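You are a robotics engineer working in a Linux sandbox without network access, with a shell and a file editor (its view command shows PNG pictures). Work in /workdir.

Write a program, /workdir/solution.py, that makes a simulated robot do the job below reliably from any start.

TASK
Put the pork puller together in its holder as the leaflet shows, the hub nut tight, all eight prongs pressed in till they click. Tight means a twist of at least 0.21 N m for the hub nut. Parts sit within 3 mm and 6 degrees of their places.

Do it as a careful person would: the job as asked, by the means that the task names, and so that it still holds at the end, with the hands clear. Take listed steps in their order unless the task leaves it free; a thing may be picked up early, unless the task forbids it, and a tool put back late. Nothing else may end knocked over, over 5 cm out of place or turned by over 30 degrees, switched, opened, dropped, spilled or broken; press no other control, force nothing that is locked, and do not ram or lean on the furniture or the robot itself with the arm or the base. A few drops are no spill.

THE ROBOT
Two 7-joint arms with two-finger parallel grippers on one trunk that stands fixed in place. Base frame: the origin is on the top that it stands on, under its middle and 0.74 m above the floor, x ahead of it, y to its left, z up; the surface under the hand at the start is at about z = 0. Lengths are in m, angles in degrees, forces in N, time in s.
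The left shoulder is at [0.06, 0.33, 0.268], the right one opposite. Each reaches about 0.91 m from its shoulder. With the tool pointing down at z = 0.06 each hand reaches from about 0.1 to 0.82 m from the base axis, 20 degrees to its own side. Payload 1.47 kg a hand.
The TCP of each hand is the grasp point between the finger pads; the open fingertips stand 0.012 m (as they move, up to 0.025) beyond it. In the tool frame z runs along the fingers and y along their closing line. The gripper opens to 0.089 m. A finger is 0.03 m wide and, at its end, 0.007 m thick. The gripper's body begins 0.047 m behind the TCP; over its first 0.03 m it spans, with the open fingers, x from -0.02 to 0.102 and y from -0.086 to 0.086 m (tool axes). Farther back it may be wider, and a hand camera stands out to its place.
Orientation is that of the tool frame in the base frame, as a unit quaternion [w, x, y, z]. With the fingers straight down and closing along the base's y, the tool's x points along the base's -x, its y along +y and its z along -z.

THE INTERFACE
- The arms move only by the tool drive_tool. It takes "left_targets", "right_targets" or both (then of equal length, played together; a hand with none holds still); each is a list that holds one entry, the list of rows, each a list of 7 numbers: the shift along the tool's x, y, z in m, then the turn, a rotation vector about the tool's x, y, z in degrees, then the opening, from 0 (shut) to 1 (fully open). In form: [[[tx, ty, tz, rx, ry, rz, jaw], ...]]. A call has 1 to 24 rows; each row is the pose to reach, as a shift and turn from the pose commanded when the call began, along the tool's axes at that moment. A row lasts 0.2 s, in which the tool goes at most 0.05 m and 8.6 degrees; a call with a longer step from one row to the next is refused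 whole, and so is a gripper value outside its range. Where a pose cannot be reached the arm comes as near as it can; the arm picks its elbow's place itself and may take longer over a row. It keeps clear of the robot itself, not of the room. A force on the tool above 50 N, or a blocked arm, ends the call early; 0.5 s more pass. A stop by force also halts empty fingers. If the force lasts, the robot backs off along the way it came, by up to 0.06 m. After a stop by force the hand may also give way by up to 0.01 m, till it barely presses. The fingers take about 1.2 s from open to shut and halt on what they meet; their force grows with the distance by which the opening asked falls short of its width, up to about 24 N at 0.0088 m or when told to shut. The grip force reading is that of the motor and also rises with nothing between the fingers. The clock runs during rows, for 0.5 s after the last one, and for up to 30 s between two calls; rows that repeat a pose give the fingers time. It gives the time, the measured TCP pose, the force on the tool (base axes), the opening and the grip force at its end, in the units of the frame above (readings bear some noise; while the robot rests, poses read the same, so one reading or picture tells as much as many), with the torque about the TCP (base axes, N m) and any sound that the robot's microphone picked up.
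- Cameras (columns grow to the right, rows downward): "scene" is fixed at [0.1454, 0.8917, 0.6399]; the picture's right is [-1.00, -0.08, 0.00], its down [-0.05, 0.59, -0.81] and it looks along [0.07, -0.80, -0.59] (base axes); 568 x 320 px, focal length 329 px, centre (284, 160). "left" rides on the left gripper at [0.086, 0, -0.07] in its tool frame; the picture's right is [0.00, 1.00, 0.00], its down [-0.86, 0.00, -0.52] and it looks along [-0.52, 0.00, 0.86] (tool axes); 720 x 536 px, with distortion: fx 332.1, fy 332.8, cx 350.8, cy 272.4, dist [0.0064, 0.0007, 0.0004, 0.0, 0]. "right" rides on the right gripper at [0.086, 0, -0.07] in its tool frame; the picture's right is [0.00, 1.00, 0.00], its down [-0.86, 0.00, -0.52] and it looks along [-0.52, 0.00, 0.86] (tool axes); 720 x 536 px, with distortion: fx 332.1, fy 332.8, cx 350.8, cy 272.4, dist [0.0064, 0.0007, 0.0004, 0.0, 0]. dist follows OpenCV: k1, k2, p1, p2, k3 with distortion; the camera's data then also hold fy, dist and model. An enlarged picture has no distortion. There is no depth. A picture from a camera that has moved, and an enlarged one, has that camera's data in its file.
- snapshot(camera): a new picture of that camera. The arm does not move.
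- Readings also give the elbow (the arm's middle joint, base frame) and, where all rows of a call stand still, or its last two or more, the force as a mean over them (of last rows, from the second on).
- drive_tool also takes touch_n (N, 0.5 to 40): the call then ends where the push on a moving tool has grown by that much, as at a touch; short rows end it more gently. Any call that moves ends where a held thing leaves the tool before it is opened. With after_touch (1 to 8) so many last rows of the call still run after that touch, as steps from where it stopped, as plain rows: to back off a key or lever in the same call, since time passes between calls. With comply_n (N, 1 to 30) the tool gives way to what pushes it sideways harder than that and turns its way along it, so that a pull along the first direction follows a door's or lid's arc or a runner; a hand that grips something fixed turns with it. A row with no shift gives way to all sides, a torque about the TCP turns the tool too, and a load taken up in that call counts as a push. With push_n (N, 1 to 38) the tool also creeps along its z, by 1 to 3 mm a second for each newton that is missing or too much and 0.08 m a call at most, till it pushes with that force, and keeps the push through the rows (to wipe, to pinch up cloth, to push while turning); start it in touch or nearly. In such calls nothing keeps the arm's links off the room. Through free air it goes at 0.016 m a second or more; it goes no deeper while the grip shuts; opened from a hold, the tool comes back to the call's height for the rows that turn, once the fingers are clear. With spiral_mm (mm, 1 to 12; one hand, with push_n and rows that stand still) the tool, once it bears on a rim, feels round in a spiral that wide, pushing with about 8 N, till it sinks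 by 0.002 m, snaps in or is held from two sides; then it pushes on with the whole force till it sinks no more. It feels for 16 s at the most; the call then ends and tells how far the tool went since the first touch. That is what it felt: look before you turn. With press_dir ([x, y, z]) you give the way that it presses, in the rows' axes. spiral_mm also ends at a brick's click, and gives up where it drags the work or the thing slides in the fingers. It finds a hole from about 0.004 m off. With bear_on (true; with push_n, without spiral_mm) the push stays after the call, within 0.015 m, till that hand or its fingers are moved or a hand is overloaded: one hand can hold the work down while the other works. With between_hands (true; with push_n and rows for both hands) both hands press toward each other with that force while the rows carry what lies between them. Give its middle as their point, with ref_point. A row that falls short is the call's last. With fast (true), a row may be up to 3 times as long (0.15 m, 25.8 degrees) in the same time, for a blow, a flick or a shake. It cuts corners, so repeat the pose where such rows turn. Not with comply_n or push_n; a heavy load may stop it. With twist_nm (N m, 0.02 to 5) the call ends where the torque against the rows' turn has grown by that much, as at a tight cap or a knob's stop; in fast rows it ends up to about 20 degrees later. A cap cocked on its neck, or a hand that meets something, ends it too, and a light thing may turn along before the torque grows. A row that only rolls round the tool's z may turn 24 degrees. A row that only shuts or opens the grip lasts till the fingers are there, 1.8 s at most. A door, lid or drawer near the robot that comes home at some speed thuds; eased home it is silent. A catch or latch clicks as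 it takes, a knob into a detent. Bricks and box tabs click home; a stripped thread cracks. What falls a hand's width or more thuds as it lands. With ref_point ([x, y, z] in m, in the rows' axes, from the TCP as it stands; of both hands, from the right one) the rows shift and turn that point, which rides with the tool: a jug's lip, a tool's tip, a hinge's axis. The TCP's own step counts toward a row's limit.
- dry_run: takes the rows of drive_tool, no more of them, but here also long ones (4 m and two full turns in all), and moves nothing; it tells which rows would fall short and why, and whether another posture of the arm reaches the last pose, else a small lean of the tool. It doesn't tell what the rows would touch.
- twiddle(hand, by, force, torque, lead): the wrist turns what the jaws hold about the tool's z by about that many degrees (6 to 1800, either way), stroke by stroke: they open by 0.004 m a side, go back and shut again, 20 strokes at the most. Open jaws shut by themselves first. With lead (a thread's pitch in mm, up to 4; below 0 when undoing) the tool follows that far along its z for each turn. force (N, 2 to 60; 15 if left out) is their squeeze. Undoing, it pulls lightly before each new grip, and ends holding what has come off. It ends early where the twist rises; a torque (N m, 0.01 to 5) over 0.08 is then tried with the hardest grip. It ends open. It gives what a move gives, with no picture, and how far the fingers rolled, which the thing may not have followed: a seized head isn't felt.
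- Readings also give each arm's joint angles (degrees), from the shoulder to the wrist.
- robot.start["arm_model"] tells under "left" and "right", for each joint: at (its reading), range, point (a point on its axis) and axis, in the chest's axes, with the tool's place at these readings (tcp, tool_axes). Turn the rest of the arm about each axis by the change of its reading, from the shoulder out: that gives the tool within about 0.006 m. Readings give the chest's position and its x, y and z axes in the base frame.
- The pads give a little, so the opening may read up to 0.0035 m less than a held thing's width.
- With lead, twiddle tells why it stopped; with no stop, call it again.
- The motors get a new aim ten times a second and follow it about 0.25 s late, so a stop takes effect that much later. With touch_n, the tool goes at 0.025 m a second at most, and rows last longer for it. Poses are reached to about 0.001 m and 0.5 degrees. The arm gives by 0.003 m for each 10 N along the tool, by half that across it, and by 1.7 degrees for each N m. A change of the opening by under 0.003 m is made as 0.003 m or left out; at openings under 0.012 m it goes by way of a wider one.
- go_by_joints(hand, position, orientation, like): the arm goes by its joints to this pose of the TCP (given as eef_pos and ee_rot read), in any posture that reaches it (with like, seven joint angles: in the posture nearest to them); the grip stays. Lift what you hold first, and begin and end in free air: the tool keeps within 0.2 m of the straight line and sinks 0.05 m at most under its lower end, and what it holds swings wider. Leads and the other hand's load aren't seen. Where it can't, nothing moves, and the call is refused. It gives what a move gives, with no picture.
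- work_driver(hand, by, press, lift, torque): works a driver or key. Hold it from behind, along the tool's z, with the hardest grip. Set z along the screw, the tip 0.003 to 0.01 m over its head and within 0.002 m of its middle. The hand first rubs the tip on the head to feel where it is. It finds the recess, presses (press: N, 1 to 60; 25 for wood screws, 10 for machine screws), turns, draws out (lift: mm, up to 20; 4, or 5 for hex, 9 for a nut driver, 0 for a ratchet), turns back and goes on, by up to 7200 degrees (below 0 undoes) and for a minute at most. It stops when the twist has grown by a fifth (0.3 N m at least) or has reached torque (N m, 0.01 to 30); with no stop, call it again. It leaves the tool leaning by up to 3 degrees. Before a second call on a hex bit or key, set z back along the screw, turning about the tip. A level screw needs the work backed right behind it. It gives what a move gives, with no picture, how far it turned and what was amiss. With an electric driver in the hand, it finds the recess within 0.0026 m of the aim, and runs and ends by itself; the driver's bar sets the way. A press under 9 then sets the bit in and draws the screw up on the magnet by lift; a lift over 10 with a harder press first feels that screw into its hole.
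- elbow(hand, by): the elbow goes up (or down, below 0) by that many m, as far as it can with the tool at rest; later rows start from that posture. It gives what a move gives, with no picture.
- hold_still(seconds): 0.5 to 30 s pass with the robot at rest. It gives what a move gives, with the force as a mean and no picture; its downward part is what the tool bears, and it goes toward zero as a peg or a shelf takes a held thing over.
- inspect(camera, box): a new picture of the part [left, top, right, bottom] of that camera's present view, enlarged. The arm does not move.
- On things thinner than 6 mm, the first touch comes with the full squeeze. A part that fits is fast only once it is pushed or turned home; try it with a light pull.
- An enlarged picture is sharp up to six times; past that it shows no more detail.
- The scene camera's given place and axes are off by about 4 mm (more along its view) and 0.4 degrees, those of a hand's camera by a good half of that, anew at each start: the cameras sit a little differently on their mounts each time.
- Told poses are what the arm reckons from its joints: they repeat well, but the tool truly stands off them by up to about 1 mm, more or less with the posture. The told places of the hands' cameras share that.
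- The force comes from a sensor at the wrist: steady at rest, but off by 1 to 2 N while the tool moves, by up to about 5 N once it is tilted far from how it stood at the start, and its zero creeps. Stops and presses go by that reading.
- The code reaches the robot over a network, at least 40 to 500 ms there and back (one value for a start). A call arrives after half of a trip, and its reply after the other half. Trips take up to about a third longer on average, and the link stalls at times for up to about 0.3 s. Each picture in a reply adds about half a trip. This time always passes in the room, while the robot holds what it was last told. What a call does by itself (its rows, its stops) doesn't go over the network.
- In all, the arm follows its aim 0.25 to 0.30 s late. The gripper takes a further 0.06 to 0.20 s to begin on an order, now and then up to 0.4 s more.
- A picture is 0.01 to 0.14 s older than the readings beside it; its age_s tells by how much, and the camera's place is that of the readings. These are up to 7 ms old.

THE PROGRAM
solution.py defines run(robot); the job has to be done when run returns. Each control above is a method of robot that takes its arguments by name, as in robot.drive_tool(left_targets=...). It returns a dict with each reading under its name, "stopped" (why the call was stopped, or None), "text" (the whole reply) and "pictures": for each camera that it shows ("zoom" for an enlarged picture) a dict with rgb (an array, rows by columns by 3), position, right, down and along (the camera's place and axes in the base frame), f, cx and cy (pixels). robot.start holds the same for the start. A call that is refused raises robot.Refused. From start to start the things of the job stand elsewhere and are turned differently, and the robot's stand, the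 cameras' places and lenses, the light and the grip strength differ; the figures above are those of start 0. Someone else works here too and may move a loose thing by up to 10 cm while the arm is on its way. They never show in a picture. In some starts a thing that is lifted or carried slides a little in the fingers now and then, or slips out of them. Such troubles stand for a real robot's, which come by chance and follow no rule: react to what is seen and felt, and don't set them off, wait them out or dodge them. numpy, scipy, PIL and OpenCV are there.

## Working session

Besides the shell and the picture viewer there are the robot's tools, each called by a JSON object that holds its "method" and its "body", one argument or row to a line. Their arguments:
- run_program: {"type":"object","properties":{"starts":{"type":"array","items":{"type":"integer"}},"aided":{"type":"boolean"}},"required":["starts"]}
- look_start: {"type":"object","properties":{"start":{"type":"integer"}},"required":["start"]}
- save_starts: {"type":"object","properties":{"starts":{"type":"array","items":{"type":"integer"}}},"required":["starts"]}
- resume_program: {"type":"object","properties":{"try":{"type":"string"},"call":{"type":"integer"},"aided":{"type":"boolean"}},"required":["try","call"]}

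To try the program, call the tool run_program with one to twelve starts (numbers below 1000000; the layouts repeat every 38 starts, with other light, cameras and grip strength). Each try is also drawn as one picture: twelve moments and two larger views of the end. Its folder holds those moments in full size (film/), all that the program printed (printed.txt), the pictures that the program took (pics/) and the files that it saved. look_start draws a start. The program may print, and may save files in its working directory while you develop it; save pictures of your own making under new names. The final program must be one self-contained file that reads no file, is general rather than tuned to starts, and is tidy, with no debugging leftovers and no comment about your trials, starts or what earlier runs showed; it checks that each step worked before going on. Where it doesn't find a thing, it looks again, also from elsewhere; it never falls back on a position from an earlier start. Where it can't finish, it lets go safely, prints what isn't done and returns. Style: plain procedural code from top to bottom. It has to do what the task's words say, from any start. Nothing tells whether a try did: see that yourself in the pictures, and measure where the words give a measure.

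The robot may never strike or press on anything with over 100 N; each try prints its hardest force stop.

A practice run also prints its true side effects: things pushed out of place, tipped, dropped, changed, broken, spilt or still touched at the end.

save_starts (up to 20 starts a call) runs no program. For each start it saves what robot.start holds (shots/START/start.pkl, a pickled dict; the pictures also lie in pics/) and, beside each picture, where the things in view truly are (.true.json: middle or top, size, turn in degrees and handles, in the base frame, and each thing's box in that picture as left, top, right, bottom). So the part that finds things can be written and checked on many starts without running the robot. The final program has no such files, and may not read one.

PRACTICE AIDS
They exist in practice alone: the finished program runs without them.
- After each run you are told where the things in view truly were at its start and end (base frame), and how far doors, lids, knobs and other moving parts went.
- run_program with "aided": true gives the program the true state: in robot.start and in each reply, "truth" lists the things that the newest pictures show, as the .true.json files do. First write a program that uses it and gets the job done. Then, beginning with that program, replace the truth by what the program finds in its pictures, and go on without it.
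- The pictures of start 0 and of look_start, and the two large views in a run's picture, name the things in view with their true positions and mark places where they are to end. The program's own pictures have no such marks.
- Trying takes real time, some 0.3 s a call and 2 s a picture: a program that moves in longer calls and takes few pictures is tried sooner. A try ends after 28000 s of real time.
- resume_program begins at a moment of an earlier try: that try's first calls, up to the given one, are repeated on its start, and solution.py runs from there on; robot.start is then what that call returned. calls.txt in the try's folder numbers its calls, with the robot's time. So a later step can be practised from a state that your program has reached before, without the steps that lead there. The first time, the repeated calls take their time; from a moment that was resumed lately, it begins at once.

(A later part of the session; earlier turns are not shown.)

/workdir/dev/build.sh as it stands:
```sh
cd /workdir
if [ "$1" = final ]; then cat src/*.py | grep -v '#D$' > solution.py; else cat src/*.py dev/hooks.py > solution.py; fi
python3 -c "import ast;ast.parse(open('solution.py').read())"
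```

```bash
cd /workdir; sed -n 381,740p src/f_task.py; cat dev/hooks.py
```

```text
def spot_held(hand, view, slides):
    """Measures how the held part now sits in the fingers. It may have slid down by about so many mm, or swung."""
    name, tool = job.held, measured(hand)
    part, twist = chain(tool, job.grip), 3 * (name == 'disc')
    pads, lay = pad_frame(tool, part), tilt_of(job.origin) > 30
    pose, merit = fit([view], SHAPES[name], part, [1.2, 0.8, 1.2, 0.5, 1, twist], [2, 1.5, 2, 0, 2, twist], pads, bodies())
    tries = [(raised(part, -slide * MM), [0.4, 0.8, 3, 0.5, 2, twist], [0, 1.5, 8, 0, 8, twist]) for slide in slides]
    if lay or merit < FAR_MERIT:
        tries += [(shifted(part, np.array([0, 0, 0, 0, swing, 0]), pads), [1.5, 0.8, 3, 0.5, 3, twist], [0, 1.5, 5, 0, 3, twist])
                  for swing in range(-48, 49, 6)]
    others = [fit([view], SHAPES[name], start, spread, search, (pads[0], pad_frame(tool, start)[1]), bodies())
              for start, spread, search in tries]
    if max(map(merit_of, others)) > max(merit + 0.08, 0.4):
        pose, merit = max(others, key=merit_of)
    log_slide(part, pose, pads, merit)  #D
    if merit > FAR_MERIT:
        job.grip = chain(inverse(tool), pose)


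def spot_square(hand, view):
    """Measures how the square end of the held shaft is turned."""
    part = chain(measured(hand), job.grip)
    seen, merit = fit_roll([view], 'shaft', part, bodies())
    if merit > fit([view], SHAPES['shaft'], part, [0.5, 0.5, 0, 0, 0, 0], None, part, bodies())[1] + 0.02:
        roll = yaw_of(chain(inverse(part), seen))
        job.grip, job.origin = spun(job.grip, roll), spun(job.origin, roll)
        log(f'   roll {roll:.1f}')  #D


def held_view(hand, points=()):
    name, part = job.held, chain(measured(hand), job.grip)
    return close_view(hand, [*ends_of(name, part), *points], max(radius_of(name) + 2 * MM, 0.025))


def spot_seat(hand, view, name):
    """Measures the holder, the shaft's tip or the disc anew, whichever is to take the part."""
    base = 'holder' if name == 'shaft' else 'disc' if name in PRONGS else 'shaft'
    others = bodies([base]) + [(SHAPES[name], chain(measured(hand), job.grip))]
    frame = (seat_of(name)[0] + UP * GRIPS[name].entry, np.eye(3))
    spread = [1.5, 1.5, 0.7, 0, 0, 0.2] if base == 'holder' else [1.5, 1.5, 0.7, 0.3, 0.3, 1.5 * (base == 'disc')]
    pose, merit = fit([view], SHAPES[base], job.poses[base], spread, [3, 3, 0, 0, 0, 0], frame, others)
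    if base != 'disc':
        if merit > NEAR_MERIT:
            job.poses[base] = pose
        return
    if merit < NEAR_MERIT:
        pose, merit = max((fit([view], SHAPES[base], spun(job.poses[base], yaw), [2, 2, 0.7, 0, 0, 5], [3, 3, 0, 0, 0, 6],
                               others=others) for yaw in range(-40, 41, 10)), key=merit_of)
    if merit < NEAR_MERIT:
        raise Setback(f'the socket for the {name} cannot be made out')
    set_disc(pose)


def push(hand, force, shifts=np.zeros((5, 3)), **options):
    """Pushes straight down with the force while the tool goes through the shifts."""
    axes = job.aim[hand][1]
    rows = [[*np.round(shift @ axes, 6).tolist(), 0, 0, 0, job.jaw[hand]] for shift in shifts]
    note_reply(job.robot.drive_tool(**{hand + '_targets': [rows]}, push_n=force, press_dir=(-UP @ axes).tolist(), **options))
    log(f'   push {force} {show(measured(hand))} F{job.reading[hand + "_ft_force"]} {job.heard}')  #D
    job.aim[hand] = measured(hand)
    check_hold(hand)


def feel_for_hole(hand):
    """Feels round under a light push; tells whether the held part is then in a hole."""
    push(hand, 6, spiral_mm=3)
    return clicked() or 'two sides' in (job.reading['stopped'] or '')


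def clicked():
    return any('snap' in sound or 'click' in sound for sound in job.heard)


def press_home(hand, forces):
    """Presses on a prong, harder and harder and rocking it a little, till it clicks; then eases off.

    Under load the arm bends away from its base, so it is led toward the base by as much.
    """
    inward = (BASES[hand] - job.aim[hand][0]) * [1, 1, 0]
    lead = 0.17 * MM * np.outer([0.25, 0.5, 0.75, 1, 1], inward / length(inward))
    loops = [(*around(1.2 * MM * (1 + k // 8), 45 * k), 0) for k in range(16)] + [(0, 0, 0)] * 2
    last = 0
    for force in forces:
        if not clicked():
            push(hand, force, lead * (force - last))
            last = force
        if not clicked():
            push(hand, force, np.array(loops))
    push(hand, 1, -lead * last)


def set_upright(name, hand):
    """Leads a clicked prong back to its place over the holder, since the shaft tilts and turns in its play."""
    holder, disc = job.poses['holder'], job.poses['disc']
    askew = wrap(yaw_of(disc) - yaw_of(holder), 90)
    set_disc(standing(*holder[0][:2], disc[0][2], yaw_of(disc) - askew * (abs(askew) < 5)))
    shift = (seat_of(name)[0] - chain(measured(hand), job.grip)[0]) * [1, 1, 0]
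    log(f'   upright {shift / MM}')  #D
    if length(shift) < 5 * MM:
        drive(hand, [(job.aim[hand][0] + shift, job.aim[hand][1])])


def put(name, hand):
    """Carries the held part to its place, sets it in, and lets go.

    The guard slides the last bit by itself, as the hand would meet the shaft's tip.
    """
    rule, short = GRIPS[name], 24 * MM if name == 'guard' else 0
    unsure = name == 'shaft' and name in job.lost

    def tool_at(height):
        return chain(chain(seat_of(name), standing(0, 0, height, spin)), inverse(job.grip))

    def is_in():
        depth = rule.entry - to_local(seat_of(name), chain(measured(hand), job.grip)[0])[2]
        log(f'   depth {depth / MM:.1f} of {rule.entry / MM:.1f}')  #D
        return depth > max(rule.entry - short - 6 * MM, 5 * MM)

    view = held_view(hand, [chain(measured(hand), job.grip)[0] - 0.03 * UP])
    spot_held(hand, view, (6, 20, 34))
    if unsure:
        spot_square(hand, view)
    spin = choose_spin(hand, seat_of(name))
    if spin is None:
        put_back(hand)
        raise mishap(f'the {name} cannot be put in as it is held')
    travel(hand, tool_at(rule.entry + 0.03))
    for twist in (0, 6, -12):
        mouth = seat_of(name)[0] + UP * rule.entry
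        view = held_view(hand, [mouth])
        spot_held(hand, view, (6, 20))
        if name not in ('guard', 'disc'):
            spot_seat(hand, view, name)
        spin += twist * unsure
        log_truth('above', hand, name)  #D
        trim(hand, tool_at(rule.entry + 4 * MM), mouth)
        drive(hand, [tool_at(short or -2 * MM)], touch_n=4)
        if not is_in():
            feel_for_hole(hand)
        if is_in() and name in PRONGS:
            press_home(hand, [15])
        if is_in() and (name not in PRONGS or clicked() or feel_for_hole(hand)):
            break
        drive(hand, [tool_at(rule.entry + 0.03)])
    else:
        raise Setback(f'the {name} does not go in')
    if job.reading[hand + '_ft_force'][2] > 4:
        push(hand, 1)
    if name in PRONGS and clicked():
        set_upright(name, hand)
    job.held, job.poses[name] = None, seat_of(name)
    set_fingers(hand, rule.release)
    top = job.poses[name][0][2] + max(height_of(name), rule.entry)
    drive(hand, [raised(job.aim[hand], top + 0.012 - lowest_finger(job.aim[hand], rule.release))])


def measure_seated(name, hand, heights=(0,)):
    """Measures a placed part, trying it so many mm higher; returns its pose, or None if it isn't there."""
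    pose = job.poses[name]
    ends = to_base(pose, [0 * UP, (height_of(name) + max(heights) * MM) * UP])
    view = close_view(hand, ends, max(radius_of(name) + 2 * MM, 0.03))
    spin = 3 * (name == 'disc')
    seen, merit = max((fit([view], SHAPES[name], raised(pose, height * MM), [0.5, 0.5, 3, 0.5, 0.5, spin],
                           [0, 0, 8, 0, 0, spin], others=bodies([name])) for height in heights), key=merit_of)
    log_truth('placed', hand, name)  #D
    return seen if merit > NEAR_MERIT else None


def check_seat(name, hand):
    """Makes sure that the part is down on its seat; if it hangs above that, it is to be taken again."""
    seen = measure_seated(name, hand, (0, 14, 28))
    if seen is None:
        lose(name)
    if seen[0][2] > SEATS[name] + 3 * MM:
        job.poses[name] = seen
        raise Setback(f'the {name} has not gone down to its seat')
    if name == 'disc':
        job.poses[name] = standing(*job.poses[name][0], yaw_of(seen))


def fell_into_place(name):
    """Tells whether a part that was lost has come to rest in its seat, and notes it there if so."""
    pose, seat = job.poses[name], seat_of(name)
    off, askew = pose[0] - seat[0], name == 'disc' and abs(wrap(yaw_of(pose) - yaw_of(seat), 90)) > 3
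    if length(off[:2]) > 4 * MM or off[2] > 5 * MM or tilt_of(pose) > 10 or askew:
        return False
    job.poses[name] = standing(*seat[0], yaw_of(pose)) if name == 'disc' else seat
    return True


# ---------------------------------------------------------------- making it fast

def onto_nut(hand):
    """Brings the open fingers round the nut, upright and with the wrist in the middle of its range."""
    def tool_at(height):
        return arm_pose(hand, [*arm_terms(hand, raised(chain(job.poses['nut'], tool_on('nut', 0)), height))[:5], 0])

    set_fingers(hand, GRIPS['nut'].release)
    travel(hand, tool_at(0.025))
    seen = measure_seated('nut', hand)
    if seen is None:
        lose('nut')
    job.poses['nut'] = standing(*seen[0])
    trim(hand, tool_at(0.025), seen[0] + 0.025 * UP)
    if not drive(hand, [tool_at(0)], touch_n=4):
        raise Setback('the fingers did not get down to the nut')


def off_nut(hand):
    job.aim[hand] = measured(hand)
    set_fingers(hand, GRIPS['nut'].release)
    drive(hand, [raised(job.aim[hand], 0.03)])


def stands_twist(hand):
    """Turns the nut on with the hardest grip, and tells whether it stands a good deal more than is asked."""
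    set_fingers(hand, 0)
    rows = [[0, 0, 0, 0, 0, 1.5 * k, 0] for k in range(1, 25)]
    note_reply(job.robot.drive_tool(**{hand + '_targets': [rows]}, twist_nm=0.26))
    return 'torque grew' in (job.reading['stopped'] or '')


def tighten(hand):
    """Runs the nut down and tightens it. Where it binds before it is down, it is backed off and started again."""
    stopped = False
    for _ in range(9):
        onto_nut(hand)
        down = job.poses['nut'][0][2] < NUT_DOWN + 2 * MM
        if stopped and down and stands_twist(hand):
            off_nut(hand)
            return
        if stopped and not down:
            note_reply(job.robot.twiddle(hand=hand, by=-200, force=24, lead=-1.25))
            stopped = False
        else:
            note_reply(job.robot.twiddle(hand=hand, by=1800, force=15, torque=0.3, lead=1.25))
            stopped = bool(job.reading['stopped'])
        log('   twiddle ' + job.reading['text'].split('fingers rolled')[-1].replace('\n', ' ') + show(measured(hand)))  #D
        off_nut(hand)
    raise Setback('the nut does not get tight')


def press_tip(name, hand):
    """Presses a prong that stands in its socket home with the shut fingertips."""
    top = to_base(job.poses[name], UP * height_of(name))
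    goal = top + 0.025 * UP, arm_pose(hand, arm_terms(hand, measured(hand)) * [1, 1, 1, 0, 0, 1])[1]
    travel(hand, raised(goal, 0.015))
    set_fingers(hand, 0)
    trim(hand, raised(goal, 0.008), top + 0.008 * UP)
    if drive(hand, [raised(goal, -0.004)], touch_n=3):
        lose(name)
    press_home(hand, [18, 26, 34])
    drive(hand, [raised(job.aim[hand], 0.02)])
    if not clicked():
        raise Setback(f'the {name} did not click')


# ---------------------------------------------------------------- the job

def fit_part(name):
    """Does what is left to do for the part."""
    if name not in job.placed and not job.held:
        if name not in job.poses and name in job.racked:
            find_things(['rack'])
        if name not in job.poses:
            find_stray(name)
        if not fell_into_place(name):
            job.heard = []
            take(name, *choose_grip(name, seat_of(name))[1:])
    if job.held:
        put(name, job.hand)
        if name not in PRONGS:
            check_seat(name, job.hand)
    job.placed.append(name)
    if name == 'nut':
        tighten(job.hand)
    if name in PRONGS and not clicked():
        press_tip(name, job.hand)


def get_ready():
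    for hand in BASES:
        drive(hand, [raised(job.aim[hand], 0.38 - job.aim[hand][0][2])])
    for hand in BASES:
        reset_arm(hand)
    find_things(['leaflet', 'holder', 'rack'])
    for hand in ('right', 'left'):
        if hand not in job.calibrated:
            calibrate(hand)


def back_off():
    """Lets go of anything but the part that is being carried, and lifts the hand."""
    hand = job.hand
    if not job.held and job.jaw[hand] == 0:
        set_fingers(hand, opening_of(hand) + 0.012)
    job.aim[hand] = measured(hand)
    drive(hand, [raised(job.aim[hand], np.clip(0.37 - job.aim[hand][0][2], 0, 0.06))])


def persist(tries, action, *arguments):
    """Does the action, afresh after each setback; tells whether it came through."""
    for attempt in range(tries):
        try:
            if attempt:
                back_off()
            action(*arguments)
            return True
        except (Setback, job.robot.Refused) as trouble:
            print(f'Setback: {trouble}')
            log(f'SETBACK {trouble}')  #D
    return False


def leave():
    """Puts back what may still be held, and takes both hands clear."""
    if job.held:
        put_back(job.hand)
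    back_off()
    for hand in sorted(BASES, key=lambda hand: hand != job.hand):
        park(hand)


def begin(robot):
    job.robot, job.reading, job.heard, job.mishaps = robot, robot.start, [], []
    job.poses, job.racked, job.calibrated, job.placed = {}, list(RACK_PLACES), [], []
    job.held, job.hand, job.way, job.lost = None, 'left', (), {}
    job.offset = {hand: np.zeros(3) for hand in BASES}
    job.mount_error = {hand: standing(0, 0) for hand in BASES}
    job.jaw = {hand: 1 for hand in BASES}
    job.aim = {hand: measured(hand) for hand in BASES}
    job.camera = {}
    for hand in BASES:
        picture = robot.start['pictures'][hand]
        job.camera[hand] = (chain(inverse(measured(hand)), told_camera(picture)), picture['f'],
                            (picture['cx'], picture['cy']), np.array(picture['rgb'].shape[1::-1]))


def run(robot):
    begin(robot)
    undone = list(STEPS)
    undone = [name for name in undone if name not in job.placed]  #D
    if persist(3, get_ready):
        for name in ('sleeve', 'disc', 'nut'):
            persist(4, make_room, name)
        while undone and persist(8, fit_part, undone[0]):
            undone.pop(0)
    if not persist(3, leave):
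        print('Not done: taking the hands clear')
    print('Not done: ' + ', '.join(undone) if undone else 'The pork puller is together: nut tight, eight prongs clicked in.')


# ==== development only
import pickle, time, os
np.set_printoptions(precision=2, suppress=True, linewidth=170)
DBG = SimpleNamespace(n=0, f=open('log.txt', 'w'), truth=[], pics=0, calls=0, dumps=0, resume=None, drop=[], last=None, seed=0, searches=0, span=(0.05, 1))
TNAME = dict(shaft='drive shaft', guard='splash guard', sleeve='spacer sleeve', disc='prong disc', nut='hub nut')
def log(s):
    DBG.f.write(f"[{job.reading['time_s']:.0f}] {s}\n"); DBG.f.flush()
def show(p): return f"({p[0][0]*1e3:.1f} {p[0][1]*1e3:.1f} {p[0][2]*1e3:.1f} y{yaw_of(p):.1f} t{tilt_of(p):.1f})"
def log_reply(r):
    for l in r['text'].split('\n'):
        if l.startswith(('heard', 'stopped')) and 'as much as was asked' not in l: log('   ! ' + l[:200])
def log_drive(hand, aim, error, twist, n, options):
    r = job.reading
    log(f"      . {hand[0]} n{n} {show(measured(hand))} err {error*1e3} {twist} F{np.array(r[hand+'_ft_force'])} o{opening_of(hand)*1e3:.1f} J{np.array(r[hand+'_joint angles']).astype(int)} {'STOP' if r['stopped'] else ''}")
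def log_slide(old, new, frame, merit):
    d = (to_base(new, to_local(old, frame[0])) - frame[0]) @ frame[1]
    log(f"   slide {d*1e3} {turn_of(new[1] @ old[1].T) @ frame[1]} q{merit:.2f}")
def log_truth(tag, hand, name):
    mine = chain(measured(hand), job.grip) if job.held else job.poses[name]
    c = to_base(mine, UP * height_of(name) / 2)
    T = [t for t in DBG.truth if t['name'] == TNAME.get(name, name[:-2])]
    if T:
        t = min(T, key=lambda t: length(c - t['centre']))
        log(f"   truth {tag} {name}: mine-true {(c - t['centre'])*1e3} yaw {yaw_of(mine):.1f}/{t['yaw']} tilt {tilt_of(mine):.1f}/{t['tilt']}")
_make_view, _fit, _run = make_view, fit, run
def make_view(hand, picture):
    v = _make_view(hand, picture); DBG.pics += 1; v.index = DBG.pics
    cv2.imwrite(f'view{v.index:03d}.png', v.rgb[..., ::-1])
    pickle.dump({k: getattr(v, k) for k in ('pose', 'focal', 'bulge', 'centre', 'screens')}, open(f'view{v.index:03d}.pkl', 'wb'))
    return v
def fit(views, shape, pose, spread, search=None, frame=None, others=()):
    p, q = _fit(views, shape, pose, spread, search, frame, others)
    if not hasattr(views[0], 'masks'):
        name = next((k for k, s in SHAPES.items() if s is shape), 'rack+'); DBG.n += 1
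        log(f"   fit#{DBG.n} v{views[0].index} {name} {show(p)} moved {(p[0]-pose[0])*1e3} q{q:.2f}")
        pickle.dump(dict(view=views[0].index, name=name, args=(shape, pose, spread, search, frame, others), result=(p, q)), open(f'fit{DBG.n:03d}.pkl', 'wb'))
    return p, q
class Spy:
    def __init__(s, r): s.r = r; s.start = r.start; s.Refused = r.Refused
    def __getattr__(s, k):
        def call(**kw):
            DBG.calls += 1
            out = getattr(s.r, k)(**kw)
            if k in ('inspect', 'snapshot') and out.get('truth'):
                t = out['truth']; DBG.truth = t['things'] if isinstance(t, dict) else t
            return out
        return call
def dump(tag):
    DBG.dumps += 1
    state = {k: v for k, v in vars(job).items() if k not in ('robot', 'reading')}
    state['reading'] = {k: v for k, v in job.reading.items() if k not in ('pictures', 'truth')}
    pickle.dump((DBG.calls, state), open(f'state{DBG.dumps:02d}.pkl', 'wb'))
    log(f'=== {tag} state{DBG.dumps:02d} call {DBG.calls}')
_fit_part, _begin = fit_part, begin
class Enough(Exception): pass
def fit_part(name):
    if DBG.last and STEPS.index(name) > STEPS.index(DBG.last): raise Enough
    dump(name); _fit_part(name)
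def log_search(name, views, place):
    DBG.searches += 1
    pickle.dump(dict(name=name, views=[v.index for v in views], place=place, poses=job.poses, last=job.lost[name][0], seat=seat_of(name), truth=DBG.truth), open(f'search{DBG.searches:02d}.pkl', 'wb'))
    log(f'search{DBG.searches:02d} {name} round {place/MM} views {[v.index for v in views]} truth ' + str([(np.array(t['centre'])/MM, t['tilt']) for t in DBG.truth if t['name'] == TNAME.get(name, name[:-2])]))
_travel = travel
def travel(hand, goal):
    if job.held in DBG.drop:
        DBG.drop.remove(job.held)
        rng = np.random.default_rng(DBG.seed + int(abs(job.robot.start['left_eef_pos'][0]) * 1e4))
        path = in_rows(job.aim[hand], clear_route(hand, goal))
        k = int(rng.uniform(*DBG.span) * len(path))
        if k > 18: drive(hand, path[:k - 18]); path, k = path[k - 18:], 18
        rows = rows_for(hand, in_rows(job.aim[hand], path)[:k + 3])
        for row in rows[hand + '_targets'][0][k:]: row[6] = (job.width + 0.012) / FULL_OPENING
        note_reply(job.robot.drive_tool(**rows)); job.aim[hand] = measured(hand)
        log(f'DROP {job.held} at row {k} of {len(path)} {show(measured(hand))}')
        drive_rows = rows_for(hand, [job.aim[hand]]); note_reply(job.robot.drive_tool(**drive_rows))
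        check_hold(hand)
    _travel(hand, goal)
def begin(robot):
    if DBG.resume is None: return _begin(robot)
    import base64
    DBG.calls, state = pickle.loads(base64.b64decode(DBG.resume))
    job.way, job.lost = (), {}
    vars(job).update(state); job.robot = robot
    job.mishaps = [m for m in job.mishaps if len(m) == 3]
_get_ready = get_ready
def get_ready():
    if DBG.resume is None: _get_ready()
_make_room = make_room
def make_room(name):
    if DBG.resume is None: _make_room(name)
def run(robot):
    t = time.time()
    try: _run(Spy(robot))
    except Enough: leave()
    finally: log(f'end real {time.time()-t:.0f}s cpu {time.process_time():.0f}s')
```

```bash
cd /workdir; sh dev/build.sh; cat dev/lg.sh; cat dev/res.sh; ls runs | tail -25; df -h /workdir | tail -1; nproc
```

```text
# sh dev/lg.sh RUNPREFIX [all]
for d in /workdir/runs/$1*; do echo "## $d"; if [ "$2" = all ]; then cat $d/log.txt; else grep -v "^\[[0-9]*\]       \. " $d/log.txt | grep -v "\] travel"; fi | sed 's/np.float64//g' | cut -c1-190; done
# sh dev/res.sh RUNPREFIX STATENO [extra.py]
cd /workdir; sh dev/build.sh
python3 - "$@" <<'PY'
import sys,glob,pickle,base64
f=glob.glob(f'runs/{sys.argv[1]}*/state{int(sys.argv[2]):02d}.pkl')[0]; b=open(f,'rb').read()
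open('solution.py','a').write(f"\nDBG.resume = {base64.b64encode(b)!r}\n"+(open(sys.argv[3]).read() if len(sys.argv)>3 else ''))
print(f,'call',pickle.loads(b)[0])
PY
027_start21
027_start29
027_start36
028_start29
029_start29
030_start103
030_start104
030_start105
030_start108
030_start109
030_start112
030_start77
030_start79
030_start80
030_start81
030_start83
030_start88
031_start38
031_start39
031_start40
031_start42
031_start43
031_start45
031_start48
031_start50
/dev/vda        252G  4.2G   77G   6% /
2
```

{"method": "run_program", "body": {
  "starts": [81,77,109,105,83,108,29,21,36,4,28,32],
  "aided": true
}}

```text
start 81: the program ran to its end; ended at 816 s after 441 calls; force stops 0; side effects: none; picture: runs/032_start81/film.png
truly, at the start (base frame, m): drive shaft middle [0.208, -0.393, 0.092], turned -96.0 degrees; splash guard middle [0.166, -0.044, 0.011], turned -77.0 degrees; spacer sleeve middle [0.378, -0.294, 0.018], turned 169.0 degrees; prong disc middle [0.594, 0.042, 0.012], turned 98.0 degrees; hub nut middle [0.334, -0.006, 0.009], turned 40.0 degrees; long prong middle [0.231, -0.461, 0.054], turned -96.0 degrees; long prong middle [0.225, -0.509, 0.054], turned -96.0 degrees; long prong middle [0.22, -0.557, 0.054], turned -96.0 degrees; long prong middle [0.214, -0.604, 0.054], turned -96.0 degrees; short prong middle [0.171, -0.454, 0.043], turned -96.0 degrees; short prong middle [0.166, -0.502, 0.043], turned -96.0 degrees; short prong middle [0.16, -0.55, 0.043], turned -96.0 degrees; short prong middle [0.155, -0.597, 0.043], turned -96.0 degrees; leaflet middle [0.512, -0.347, 0.133], turned -90.0 degrees; drying rack middle [0.197, -0.495, 0.022], turned -96.0 degrees
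truly, at the end (base frame, m): drive shaft middle [0.27, -0.25, 0.094], turned -90.0 degrees; splash guard middle [0.27, -0.25, 0.085], turned -155.0 degrees; spacer sleeve middle [0.27, -0.25, 0.114], turned 89.0 degrees; prong disc middle [0.27, -0.25, 0.144], turned 90.0 degrees; hub nut middle [0.27, -0.25, 0.165], turned -10.0 degrees; long prong middle [0.326, -0.251, 0.177], turned 15.0 degrees; long prong middle [0.27, -0.194, 0.177], turned 30.0 degrees; long prong middle [0.214, -0.25, 0.177], turned 30.0 degrees; long prong middle [0.269, -0.306, 0.177], turned -76.0 degrees; short prong middle [0.298, -0.223, 0.166], turned 73.0 degrees; short prong middle [0.242, -0.223, 0.166], turned 44.0 degrees; short prong middle [0.242, -0.278, 0.166], turned -76.0 degrees; short prong middle [0.297, -0.278, 0.166], turned 14.0 degrees; peg board middle [0.325, 0.775, 0.015], turned -90.0 degrees; drying rack middle [0.194, -0.492, 0.022], turned -97.0 degrees; leaflet middle [0.512, -0.347, 0.133], turned -90.0 degrees
The pork puller is together: nut tight, eight prongs clicked in.

start 77: the program ran to its end; ended at 814 s after 444 calls; force stops 0; side effects: none; picture: runs/032_start77/film.png
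truly, at the start (base frame, m): drive shaft middle [0.14, -0.003, 0.092], turned -78.0 degrees; splash guard middle [0.294, 0.345, 0.011], turned 153.0 degrees; spacer sleeve middle [0.417, 0.599, 0.018], turned 15.0 degrees; prong disc middle [0.214, 0.612, 0.012], turned -180.0 degrees; hub nut middle [0.441, 0.419, 0.009], turned 54.0 degrees; long prong middle [0.183, -0.061, 0.054], turned -78.0 degrees; long prong middle [0.202, -0.155, 0.054], turned -78.0 degrees; leaflet middle [0.592, 0.164, 0.133], turned -89.0 degrees; drying rack middle [0.161, -0.103, 0.022], turned -78.0 degrees
truly, at the end (base frame, m): drive shaft middle [0.27, 0.15, 0.094], turned -90.0 degrees; splash guard middle [0.27, 0.15, 0.085], turned 112.0 degrees; spacer sleeve middle [0.27, 0.15, 0.114], turned -61.0 degrees; prong disc middle [0.27, 0.15, 0.144], turned 90.0 degrees; hub nut middle [0.27, 0.15, 0.165], turned -25.0 degrees; long prong middle [0.326, 0.15, 0.177], turned -45.0 degrees; long prong middle [0.27, 0.206, 0.177], turned -45.0 degrees; long prong middle [0.214, 0.15, 0.177], turned -75.0 degrees; long prong middle [0.27, 0.094, 0.177], turned 14.0 degrees; short prong middle [0.298, 0.178, 0.166], turned -92.0 degrees; short prong middle [0.243, 0.178, 0.166], turned -180.0 degrees; short prong middle [0.243, 0.122, 0.166], turned 16.0 degrees; short prong middle [0.298, 0.123, 0.166], turned 120.0 degrees
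The pork puller is together: nut tight, eight prongs clicked in.

start 109: the program ran to its end; ended at 806 s after 441 calls; force stops 0; side effects: none; picture: runs/032_start109/film.png
truly, at the start (base frame, m): drive shaft middle [0.216, -0.242, 0.092], turned -71.0 degrees; splash guard middle [0.227, 0.149, 0.011], turned 162.0 degrees; spacer sleeve middle [0.407, 0.097, 0.018], turned 152.0 degrees; long prong middle [0.265, -0.293, 0.054], turned -71.0 degrees; long prong middle [0.281, -0.339, 0.054], turned -71.0 degrees; long prong middle [0.296, -0.384, 0.054], turned -71.0 degrees; long prong middle [0.312, -0.43, 0.054], turned -71.0 degrees; short prong middle [0.209, -0.313, 0.043], turned -71.0 degrees; short prong middle [0.224, -0.358, 0.043], turned -71.0 degrees; short prong middle [0.24, -0.404, 0.043], turned -71.0 degrees; short prong middle [0.255, -0.449, 0.043], turned -71.0 degrees; leaflet middle [0.607, 0.035, 0.133], turned -95.0 degrees; drying rack middle [0.249, -0.339, 0.022], turned -71.0 degrees
truly, at the end (base frame, m): drive shaft middle [0.27, -0.05, 0.094], turned -91.0 degrees; splash guard middle [0.27, -0.05, 0.085], turned 144.0 degrees; spacer sleeve middle [0.27, -0.051, 0.114], turned 121.0 degrees; prong disc middle [0.27, -0.05, 0.144], turned 90.0 degrees; hub nut middle [0.27, -0.05, 0.165], turned 95.0 degrees; long prong middle [0.326, -0.051, 0.177], turned -91.0 degrees; long prong middle [0.27, 0.006, 0.177], turned 0.0 degrees; long prong middle [0.214, -0.05, 0.177], turned 14.0 degrees; long prong middle [0.27, -0.106, 0.177], turned 1.0 degrees; short prong middle [0.298, -0.023, 0.166], turned -77.0 degrees; short prong middle [0.243, -0.022, 0.166], turned 14.0 degrees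; short prong middle [0.242, -0.077, 0.166], turned 104.0 degrees; short prong middle [0.297, -0.078, 0.166], turned -1.0 degrees
The pork puller is together: nut tight, eight prongs clicked in.

start 105: the program ran to its end; ended at 810 s after 463 calls; force stops 0; side effects: none; picture: runs/032_start105/film.png
truly, at the start (base frame, m): drive shaft middle [0.405, -0.044, 0.092], turned -103.0 degrees; splash guard middle [0.465, 0.459, 0.011], turned 18.0 degrees; spacer sleeve middle [0.155, 0.271, 0.018], turned 90.0 degrees; prong disc middle [0.148, 0.575, 0.012], turned 165.0 degrees; hub nut middle [0.438, 0.249, 0.009], turned -86.0 degrees; long prong middle [0.42, -0.114, 0.054], turned -103.0 degrees; long prong middle [0.409, -0.16, 0.054], turned -103.0 degrees; long prong middle [0.398, -0.207, 0.054], turned -103.0 degrees; long prong middle [0.388, -0.254, 0.054], turned -103.0 degrees; short prong middle [0.361, -0.1, 0.043], turned -103.0 degrees; short prong middle [0.351, -0.147, 0.043], turned -103.0 degrees; short prong middle [0.34, -0.194, 0.043], turned -103.0 degrees; short prong middle [0.329, -0.241, 0.043], turned -103.0 degrees; drying rack middle [0.382, -0.144, 0.022], turned -103.0 degrees; leaflet middle [0.616, 0.086, 0.133], turned -95.0 degrees
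truly, at the end (base frame, m): drive shaft middle [0.27, 0.15, 0.094], turned -90.0 degrees; splash guard middle [0.27, 0.15, 0.085], turned -42.0 degrees; spacer sleeve middle [0.27, 0.149, 0.114], turned 69.0 degrees; prong disc middle [0.27, 0.15, 0.144], turned 91.0 degrees; hub nut middle [0.27, 0.15, 0.165], turned -100.0 degrees; long prong middle [0.326, 0.15, 0.177], turned 149.0 degrees; long prong middle [0.27, 0.206, 0.177], turned -149.0 degrees; long prong middle [0.214, 0.149, 0.177], turned -120.0 degrees; long prong middle [0.271, 0.094, 0.177], turned 15.0 degrees; short prong middle [0.298, 0.178, 0.166], turned 178.0 degrees; short prong middle [0.243, 0.177, 0.166], turned 91.0 degrees; short prong middle [0.243, 0.122, 0.166], turned -179.0 degrees; short prong middle [0.298, 0.122, 0.166], turned -90.0 degrees
The pork puller is together: nut tight, eight prongs clicked in.

start 83: the program ran to its end; ended at 815 s after 459 calls; force stops 0; side effects: none; picture: runs/032_start83/film.png
truly, at the start (base frame, m): drive shaft middle [0.296, -0.12, 0.092], turned -80.0 degrees; splash guard middle [0.058, 0.163, 0.011], turned -25.0 degrees; spacer sleeve middle [0.318, 0.263, 0.018], turned -55.0 degrees; prong disc middle [0.28, 0.432, 0.012], turned 13.0 degrees; hub nut middle [0.343, 0.142, 0.009], turned 80.0 degrees; long prong middle [0.337, -0.178, 0.054], turned -80.0 degrees; long prong middle [0.345, -0.225, 0.054], turned -80.0 degrees; long prong middle [0.354, -0.273, 0.054], turned -80.0 degrees; long prong middle [0.363, -0.32, 0.054], turned -80.0 degrees; short prong middle [0.278, -0.189, 0.043], turned -80.0 degrees; short prong middle [0.286, -0.236, 0.043], turned -80.0 degrees; short prong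 middle [0.295, -0.283, 0.043], turned -80.0 degrees; short prong middle [0.304, -0.331, 0.043], turned -80.0 degrees; drying rack middle [0.314, -0.22, 0.022], turned -80.0 degrees; leaflet middle [0.575, 0.04, 0.133], turned -91.0 degrees
truly, at the end (base frame, m): drive shaft middle [0.22, 0.0, 0.094], turned -91.0 degrees; splash guard middle [0.221, 0.0, 0.085], turned -36.0 degrees; spacer sleeve middle [0.22, 0.0, 0.114], turned -99.0 degrees; prong disc middle [0.221, 0.0, 0.144], turned -90.0 degrees; hub nut middle [0.22, 0.0, 0.165], turned 33.0 degrees; long prong middle [0.277, 0.0, 0.177], turned -121.0 degrees; long prong middle [0.221, 0.056, 0.177], turned -121.0 degrees; long prong middle [0.165, 0.0, 0.177], turned -123.0 degrees; long prong middle [0.22, -0.056, 0.177], turned -60.0 degrees; short prong middle [0.248, 0.027, 0.166], turned -70.0 degrees; short prong middle [0.193, 0.028, 0.166], turned -90.0 degrees; short prong middle [0.193, -0.028, 0.166], turned 163.0 degrees; short prong middle [0.248, -0.028, 0.166], turned 89.0 degrees
Setback: the long prong 4 slipped out of the fingers
The pork puller is together: nut tight, eight prongs clicked in.

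start 108: the program ran to its end; ended at 781 s after 362 calls; force stops 0; side effects: none; picture: runs/032_start108/film.png
truly, at the start (base frame, m): drive shaft middle [0.206, 0.023, 0.092], turned -111.0 degrees; splash guard middle [0.251, 0.35, 0.011], turned -87.0 degrees; spacer sleeve middle [0.443, 0.375, 0.018], turned 18.0 degrees; prong disc middle [0.249, 0.528, 0.012], turned -91.0 degrees; hub nut middle [0.44, 0.49, 0.009], turned 47.0 degrees; long prong middle [0.211, -0.049, 0.054], turned -111.0 degrees; long prong middle [0.193, -0.094, 0.054], turned -111.0 degrees; long prong middle [0.176, -0.138, 0.054], turned -111.0 degrees; short prong middle [0.155, -0.027, 0.043], turned -111.0 degrees; short prong middle [0.137, -0.072, 0.043], turned -111.0 degrees; short prong middle [0.12, -0.116, 0.043], turned -111.0 degrees; short prong middle [0.102, -0.161, 0.043], turned -111.0 degrees; leaflet middle [0.605, 0.136, 0.133], turned -82.0 degrees; drying rack middle [0.169, -0.073, 0.022], turned -111.0 degrees
truly, at the end (base frame, m): drive shaft middle [0.27, 0.15, 0.094], turned -91.0 degrees; splash guard middle [0.27, 0.15, 0.085], turned -132.0 degrees; spacer sleeve middle [0.27, 0.15, 0.114], turned -42.0 degrees; prong disc middle [0.271, 0.15, 0.144], turned 179.0 degrees; hub nut middle [0.27, 0.15, 0.165], turned -74.0 degrees; long prong middle [0.21, -0.049, 0.054], turned -111.0 degrees; long prong middle [0.192, -0.094, 0.054], turned -111.0 degrees; long prong middle [0.175, -0.139, 0.054], turned -111.0 degrees; long prong middle [0.157, -0.183, 0.054], turned -111.0 degrees; short prong middle [0.298, 0.177, 0.166], turned 178.0 degrees; short prong middle [0.243, 0.178, 0.166], turned -46.0 degrees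; short prong middle [0.243, 0.123, 0.166], turned -91.0 degrees; short prong middle [0.192, 0.007, 0.042], turned -169.0 degrees
Setback: the nut slipped out of the fingers
Setback: the short prong 4 slipped out of the fingers
Setback: no way to reach the short prong 4
Setback: no way to reach the short prong 4
Setback: no way to reach the short prong 4
Setback: no way to reach the short prong 4
Setback: no way to reach the short prong 4
Setback: no way to reach the short prong 4
Setback: no way to reach the short prong 4
Not done: short prong 4, long prong 1, long prong 2, long prong 3, long prong 4

start 29: the program ran to its end; ended at 1965 s after 775 calls; force stops 0; side effects: none; picture: runs/032_start29/film.png
truly, at the start (base frame, m): drive shaft middle [0.405, -0.044, 0.092], turned -103.0 degrees; splash guard middle [0.465, 0.459, 0.011], turned 18.0 degrees; spacer sleeve middle [0.155, 0.271, 0.018], turned 90.0 degrees; hub nut middle [0.438, 0.249, 0.009], turned -86.0 degrees; long prong middle [0.42, -0.114, 0.054], turned -103.0 degrees; long prong middle [0.409, -0.16, 0.054], turned -103.0 degrees; long prong middle [0.398, -0.207, 0.054], turned -103.0 degrees; long prong middle [0.388, -0.254, 0.054], turned -103.0 degrees; short prong middle [0.361, -0.1, 0.043], turned -103.0 degrees; short prong middle [0.351, -0.147, 0.043], turned -103.0 degrees; short prong middle [0.34, -0.194, 0.043], turned -103.0 degrees; short prong middle [0.329, -0.241, 0.043], turned -103.0 degrees; drying rack middle [0.382, -0.144, 0.022], turned -103.0 degrees; leaflet middle [0.616, 0.086, 0.133], turned -95.0 degrees
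truly, at the end (base frame, m): drive shaft middle [0.27, 0.15, 0.094], turned -88.0 degrees; splash guard middle [0.27, 0.15, 0.085], turned -39.0 degrees; spacer sleeve middle [0.27, 0.15, 0.114], turned 77.0 degrees; prong disc middle [0.271, 0.15, 0.144], turned 93.0 degrees; hub nut middle [0.27, 0.15, 0.165], turned -98.0 degrees; long prong middle [0.327, 0.153, 0.177], turned -57.0 degrees; long prong middle [0.268, 0.206, 0.177], turned -56.0 degrees; long prong middle [0.171, 0.17, 0.006], turned -157.0 degrees; long prong middle [0.385, -0.254, 0.054], turned -103.0 degrees; short prong middle [0.297, 0.179, 0.166], turned 87.0 degrees; short prong middle [0.242, 0.176, 0.166], turned 3.0 degrees; short prong middle [0.245, 0.122, 0.166], turned -179.0 degrees; short prong middle [0.3, 0.124, 0.166], turned -88.0 degrees
Setback: the short prong 1 slipped out of the fingers
Setback: the long prong 3 slipped out of the fingers
Setback: the long prong 3 is not where it was
Setback: the long prong 3 does not go in
Setback: the long prong 3 does not go in
Setback: the long prong 3 does not go in
Setback: the long prong 3 is not where it was
Setback: the long prong 3 is not where it was
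Setback: the long prong 3 is not where it was
Not done: long prong 3, long prong 4

start 21: the program ran to its end; ended at 865 s after 400 calls; force stops 0; side effects: none; picture: runs/032_start21/film.png
truly, at the start (base frame, m): drive shaft middle [0.208, 0.09, 0.092], turned -109.0 degrees; splash guard middle [0.305, 0.453, 0.011], turned 7.0 degrees; spacer sleeve middle [0.099, 0.427, 0.018], turned -145.0 degrees; prong disc middle [0.291, 0.684, 0.012], turned -93.0 degrees; hub nut middle [0.432, 0.615, 0.009], turned 82.0 degrees; long prong middle [0.216, 0.019, 0.054], turned -109.0 degrees; long prong middle [0.201, -0.027, 0.054], turned -109.0 degrees; long prong middle [0.185, -0.072, 0.054], turned -109.0 degrees; long prong middle [0.17, -0.118, 0.054], turned -109.0 degrees; leaflet middle [0.597, 0.227, 0.133], turned -80.0 degrees; drying rack middle [0.175, -0.007, 0.022], turned -109.0 degrees
truly, at the end (base frame, m): drive shaft middle [0.27, 0.25, 0.094], turned -90.0 degrees; splash guard middle [0.27, 0.25, 0.085], turned -38.0 degrees; spacer sleeve middle [0.271, 0.25, 0.114], turned 141.0 degrees; prong disc middle [0.271, 0.25, 0.144], turned 180.0 degrees; hub nut middle [0.27, 0.25, 0.165], turned 1.0 degrees; long prong middle [0.327, 0.25, 0.177], turned 31.0 degrees; long prong middle [0.271, 0.306, 0.177], turned -149.0 degrees; long prong middle [0.215, 0.25, 0.177], turned -59.0 degrees; long prong middle [0.27, 0.194, 0.177], turned -93.0 degrees; short prong middle [0.298, 0.277, 0.166], turned 178.0 degrees; short prong middle [0.243, 0.278, 0.166], turned 178.0 degrees; short prong middle [0.243, 0.222, 0.166], turned 136.0 degrees; short prong middle [0.298, 0.222, 0.166], turned 0.0 degrees
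The pork puller is together: nut tight, eight prongs clicked in.

start 36: the program ran to its end; ended at 303 s after 183 calls; force stops 0; side effects: none; picture: runs/032_start36/film.png
truly, at the start (base frame, m): drive shaft middle [0.171, -0.427, 0.092], turned -78.0 degrees; splash guard middle [0.16, -0.065, 0.011], turned 174.0 degrees; spacer sleeve middle [0.354, -0.063, 0.018], turned 138.0 degrees; prong disc middle [0.357, 0.177, 0.012], turned -118.0 degrees; hub nut middle [0.442, -0.044, 0.009], turned 96.0 degrees; long prong middle [0.214, -0.484, 0.054], turned -78.0 degrees; long prong middle [0.224, -0.531, 0.054], turned -78.0 degrees; long prong middle [0.234, -0.578, 0.054], turned -78.0 degrees; long prong middle [0.245, -0.625, 0.054], turned -78.0 degrees; short prong middle [0.155, -0.497, 0.043], turned -78.0 degrees; short prong middle [0.166, -0.544, 0.043], turned -78.0 degrees; short prong middle [0.176, -0.591, 0.043], turned -78.0 degrees; short prong middle [0.186, -0.638, 0.043], turned -78.0 degrees; leaflet middle [0.585, -0.254, 0.133], turned -89.0 degrees; drying rack middle [0.193, -0.527, 0.022], turned -78.0 degrees
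truly, at the end (base frame, m): drive shaft middle [0.255, -0.321, 0.019], turned 34.0 degrees; splash guard middle [0.16, -0.065, 0.011], turned 174.0 degrees; spacer sleeve middle [0.354, -0.063, 0.018], turned 138.0 degrees; prong disc middle [0.357, 0.177, 0.012], turned -118.0 degrees; hub nut middle [0.419, 0.02, 0.009], turned 111.0 degrees; long prong middle [0.214, -0.484, 0.054], turned -78.0 degrees; long prong middle [0.224, -0.531, 0.054], turned -78.0 degrees; long prong middle [0.234, -0.578, 0.054], turned -78.0 degrees; long prong middle [0.245, -0.625, 0.054], turned -78.0 degrees; short prong middle [0.155, -0.497, 0.043], turned -78.0 degrees; short prong middle [0.166, -0.544, 0.043], turned -78.0 degrees; short prong middle [0.176, -0.591, 0.043], turned -78.0 degrees; short prong middle [0.186, -0.638, 0.043], turned -78.0 degrees; peg board middle [0.325, 0.775, 0.015], turned -90.0 degrees; drying rack middle [0.193, -0.527, 0.022], turned -78.0 degrees; gear motor middle [0.445, 0.91, 0.063], turned -90.0 degrees
Setback: the shaft slipped out of the fingers
Setback: the shaft slipped out of the fingers
Setback: no way to reach the shaft
Setback: no way to reach the shaft
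Setback: no way to reach the shaft
Setback: no way to reach the shaft
Setback: no way to reach the shaft
Setback: no way to reach the shaft
Not done: shaft, guard, sleeve, disc, nut, short prong 1, short prong 2, short prong 3, short prong 4, long prong 1, long prong 2, long prong 3, long prong 4

start 4: the program ran to its end; ended at 242 s after 159 calls; force stops 0; side effects: none; picture: runs/032_start4/film.png
truly, at the start (base frame, m): drive shaft middle [0.2, -0.414, 0.092], turned -100.0 degrees; splash guard middle [0.181, -0.071, 0.011], turned 22.0 degrees; spacer sleeve middle [0.252, 0.149, 0.018], turned -76.0 degrees; prong disc middle [0.393, 0.155, 0.012], turned -33.0 degrees; hub nut middle [0.426, -0.162, 0.009], turned -122.0 degrees; long prong middle [0.218, -0.483, 0.054], turned -100.0 degrees; long prong middle [0.21, -0.53, 0.054], turned -100.0 degrees; long prong middle [0.202, -0.577, 0.054], turned -100.0 degrees; long prong middle [0.194, -0.625, 0.054], turned -100.0 degrees; short prong middle [0.159, -0.473, 0.043], turned -100.0 degrees; short prong middle [0.151, -0.52, 0.043], turned -100.0 degrees; short prong middle [0.143, -0.567, 0.043], turned -100.0 degrees; short prong middle [0.134, -0.614, 0.043], turned -100.0 degrees; leaflet middle [0.606, -0.237, 0.133], turned -97.0 degrees; drying rack middle [0.182, -0.515, 0.022], turned -100.0 degrees
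truly, at the end (base frame, m): drive shaft middle [0.27, -0.25, 0.094], turned -90.0 degrees; splash guard middle [0.27, -0.25, 0.085], turned -7.0 degrees; spacer sleeve middle [0.252, 0.149, 0.018], turned -76.0 degrees; prong disc middle [0.393, 0.155, 0.012], turned -33.0 degrees; hub nut middle [0.426, -0.162, 0.009], turned -122.0 degrees; long prong middle [0.218, -0.483, 0.054], turned -100.0 degrees; long prong middle [0.21, -0.53, 0.054], turned -100.0 degrees; long prong middle [0.202, -0.577, 0.054], turned -100.0 degrees; long prong middle [0.194, -0.625, 0.054], turned -100.0 degrees; short prong middle [0.159, -0.473, 0.043], turned -100.0 degrees; short prong middle [0.151, -0.52, 0.043], turned -100.0 degrees; short prong middle [0.143, -0.567, 0.043], turned -100.0 degrees; short prong middle [0.134, -0.614, 0.043], turned -100.0 degrees; peg board middle [0.325, 0.775, 0.015], turned -90.0 degrees; drying rack middle [0.182, -0.515, 0.022], turned -100.0 degrees
Setback: the sleeve is not where it was
Setback: no way to reach the sleeve
Setback: no way to reach the sleeve
Setback: no way to reach the sleeve
Setback: no way to reach the sleeve
Setback: no way to reach the sleeve
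Setback: no way to reach the sleeve
Setback: no way to reach the sleeve
Not done: sleeve, disc, nut, short prong 1, short prong 2, short prong 3, short prong 4, long prong 1, long prong 2, long prong 3, long prong 4

start 28: the program ran to its end; ended at 762 s after 453 calls; force stops 0; side effects: none; picture: runs/032_start28/film.png
truly, at the start (base frame, m): drive shaft middle [0.353, -0.35, 0.092], turned -92.0 degrees; splash guard middle [0.226, -0.005, 0.011], turned 119.0 degrees; spacer sleeve middle [0.411, 0.068, 0.018], turned 130.0 degrees; prong disc middle [0.265, 0.228, 0.012], turned 109.0 degrees; hub nut middle [0.333, -0.266, 0.009], turned 177.0 degrees; long prong middle [0.38, -0.416, 0.054], turned -92.0 degrees; long prong middle [0.378, -0.464, 0.054], turned -92.0 degrees; long prong middle [0.376, -0.512, 0.054], turned -92.0 degrees; long prong middle [0.375, -0.56, 0.054], turned -92.0 degrees; short prong middle [0.32, -0.413, 0.043], turned -92.0 degrees; short prong middle [0.318, -0.461, 0.043], turned -92.0 degrees; short prong middle [0.316, -0.509, 0.043], turned -92.0 degrees; short prong middle [0.315, -0.557, 0.043], turned -92.0 degrees; drying rack middle [0.349, -0.452, 0.022], turned -92.0 degrees; leaflet middle [0.535, -0.205, 0.133], turned -86.0 degrees
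truly, at the end (base frame, m): drive shaft middle [0.22, -0.2, 0.094], turned -90.0 degrees; splash guard middle [0.22, -0.2, 0.085], turned 106.0 degrees; spacer sleeve middle [0.221, -0.2, 0.114], turned 99.0 degrees; prong disc middle [0.22, -0.2, 0.144], turned 180.0 degrees; hub nut middle [0.22, -0.2, 0.165], turned -125.0 degrees; long prong middle [0.276, -0.2, 0.177], turned 30.0 degrees; long prong middle [0.22, -0.144, 0.177], turned 30.0 degrees; long prong middle [0.164, -0.2, 0.177], turned 30.0 degrees; long prong middle [0.22, -0.256, 0.177], turned -14.0 degrees; short prong middle [0.248, -0.173, 0.166], turned -92.0 degrees; short prong middle [0.192, -0.172, 0.166], turned 0.0 degrees; short prong middle [0.192, -0.228, 0.166], turned 74.0 degrees; short prong middle [0.247, -0.228, 0.166], turned 0.0 degrees; drying rack middle [0.347, -0.452, 0.022], turned -92.0 degrees; peg board middle [0.275, 0.825, 0.015], turned -90.0 degrees
Setback: the disc is not where it was
The pork puller is together: nut tight, eight prongs clicked in.

start 32: the program ran to its end; ended at 861 s after 462 calls; force stops 0; side effects: none; picture: runs/032_start32/film.png
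truly, at the start (base frame, m): drive shaft middle [0.206, 0.023, 0.092], turned -111.0 degrees; splash guard middle [0.251, 0.35, 0.011], turned -87.0 degrees; spacer sleeve middle [0.443, 0.375, 0.018], turned 18.0 degrees; prong disc middle [0.249, 0.528, 0.012], turned -91.0 degrees; hub nut middle [0.44, 0.49, 0.009], turned 47.0 degrees; long prong middle [0.211, -0.049, 0.054], turned -111.0 degrees; long prong middle [0.193, -0.094, 0.054], turned -111.0 degrees; long prong middle [0.176, -0.138, 0.054], turned -111.0 degrees; long prong middle [0.158, -0.183, 0.054], turned -111.0 degrees; leaflet middle [0.605, 0.136, 0.133], turned -82.0 degrees; drying rack middle [0.169, -0.073, 0.022], turned -111.0 degrees
truly, at the end (base frame, m): drive shaft middle [0.27, 0.15, 0.094], turned -91.0 degrees; splash guard middle [0.27, 0.15, 0.085], turned -132.0 degrees; spacer sleeve middle [0.27, 0.15, 0.114], turned -42.0 degrees; prong disc middle [0.27, 0.15, 0.144], turned 180.0 degrees; hub nut middle [0.27, 0.15, 0.165], turned -48.0 degrees; long prong middle [0.326, 0.15, 0.177], turned -60.0 degrees; long prong middle [0.27, 0.206, 0.177], turned -60.0 degrees; long prong middle [0.214, 0.151, 0.177], turned 149.0 degrees; long prong middle [0.27, 0.094, 0.177], turned 149.0 degrees; short prong middle [0.298, 0.178, 0.166], turned 178.0 degrees; short prong middle [0.243, 0.178, 0.166], turned -46.0 degrees; short prong middle [0.242, 0.123, 0.166], turned -90.0 degrees; short prong middle [0.298, 0.122, 0.166], turned 120.0 degrees
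The pork puller is together: nut tight, eight prongs clicked in.
```

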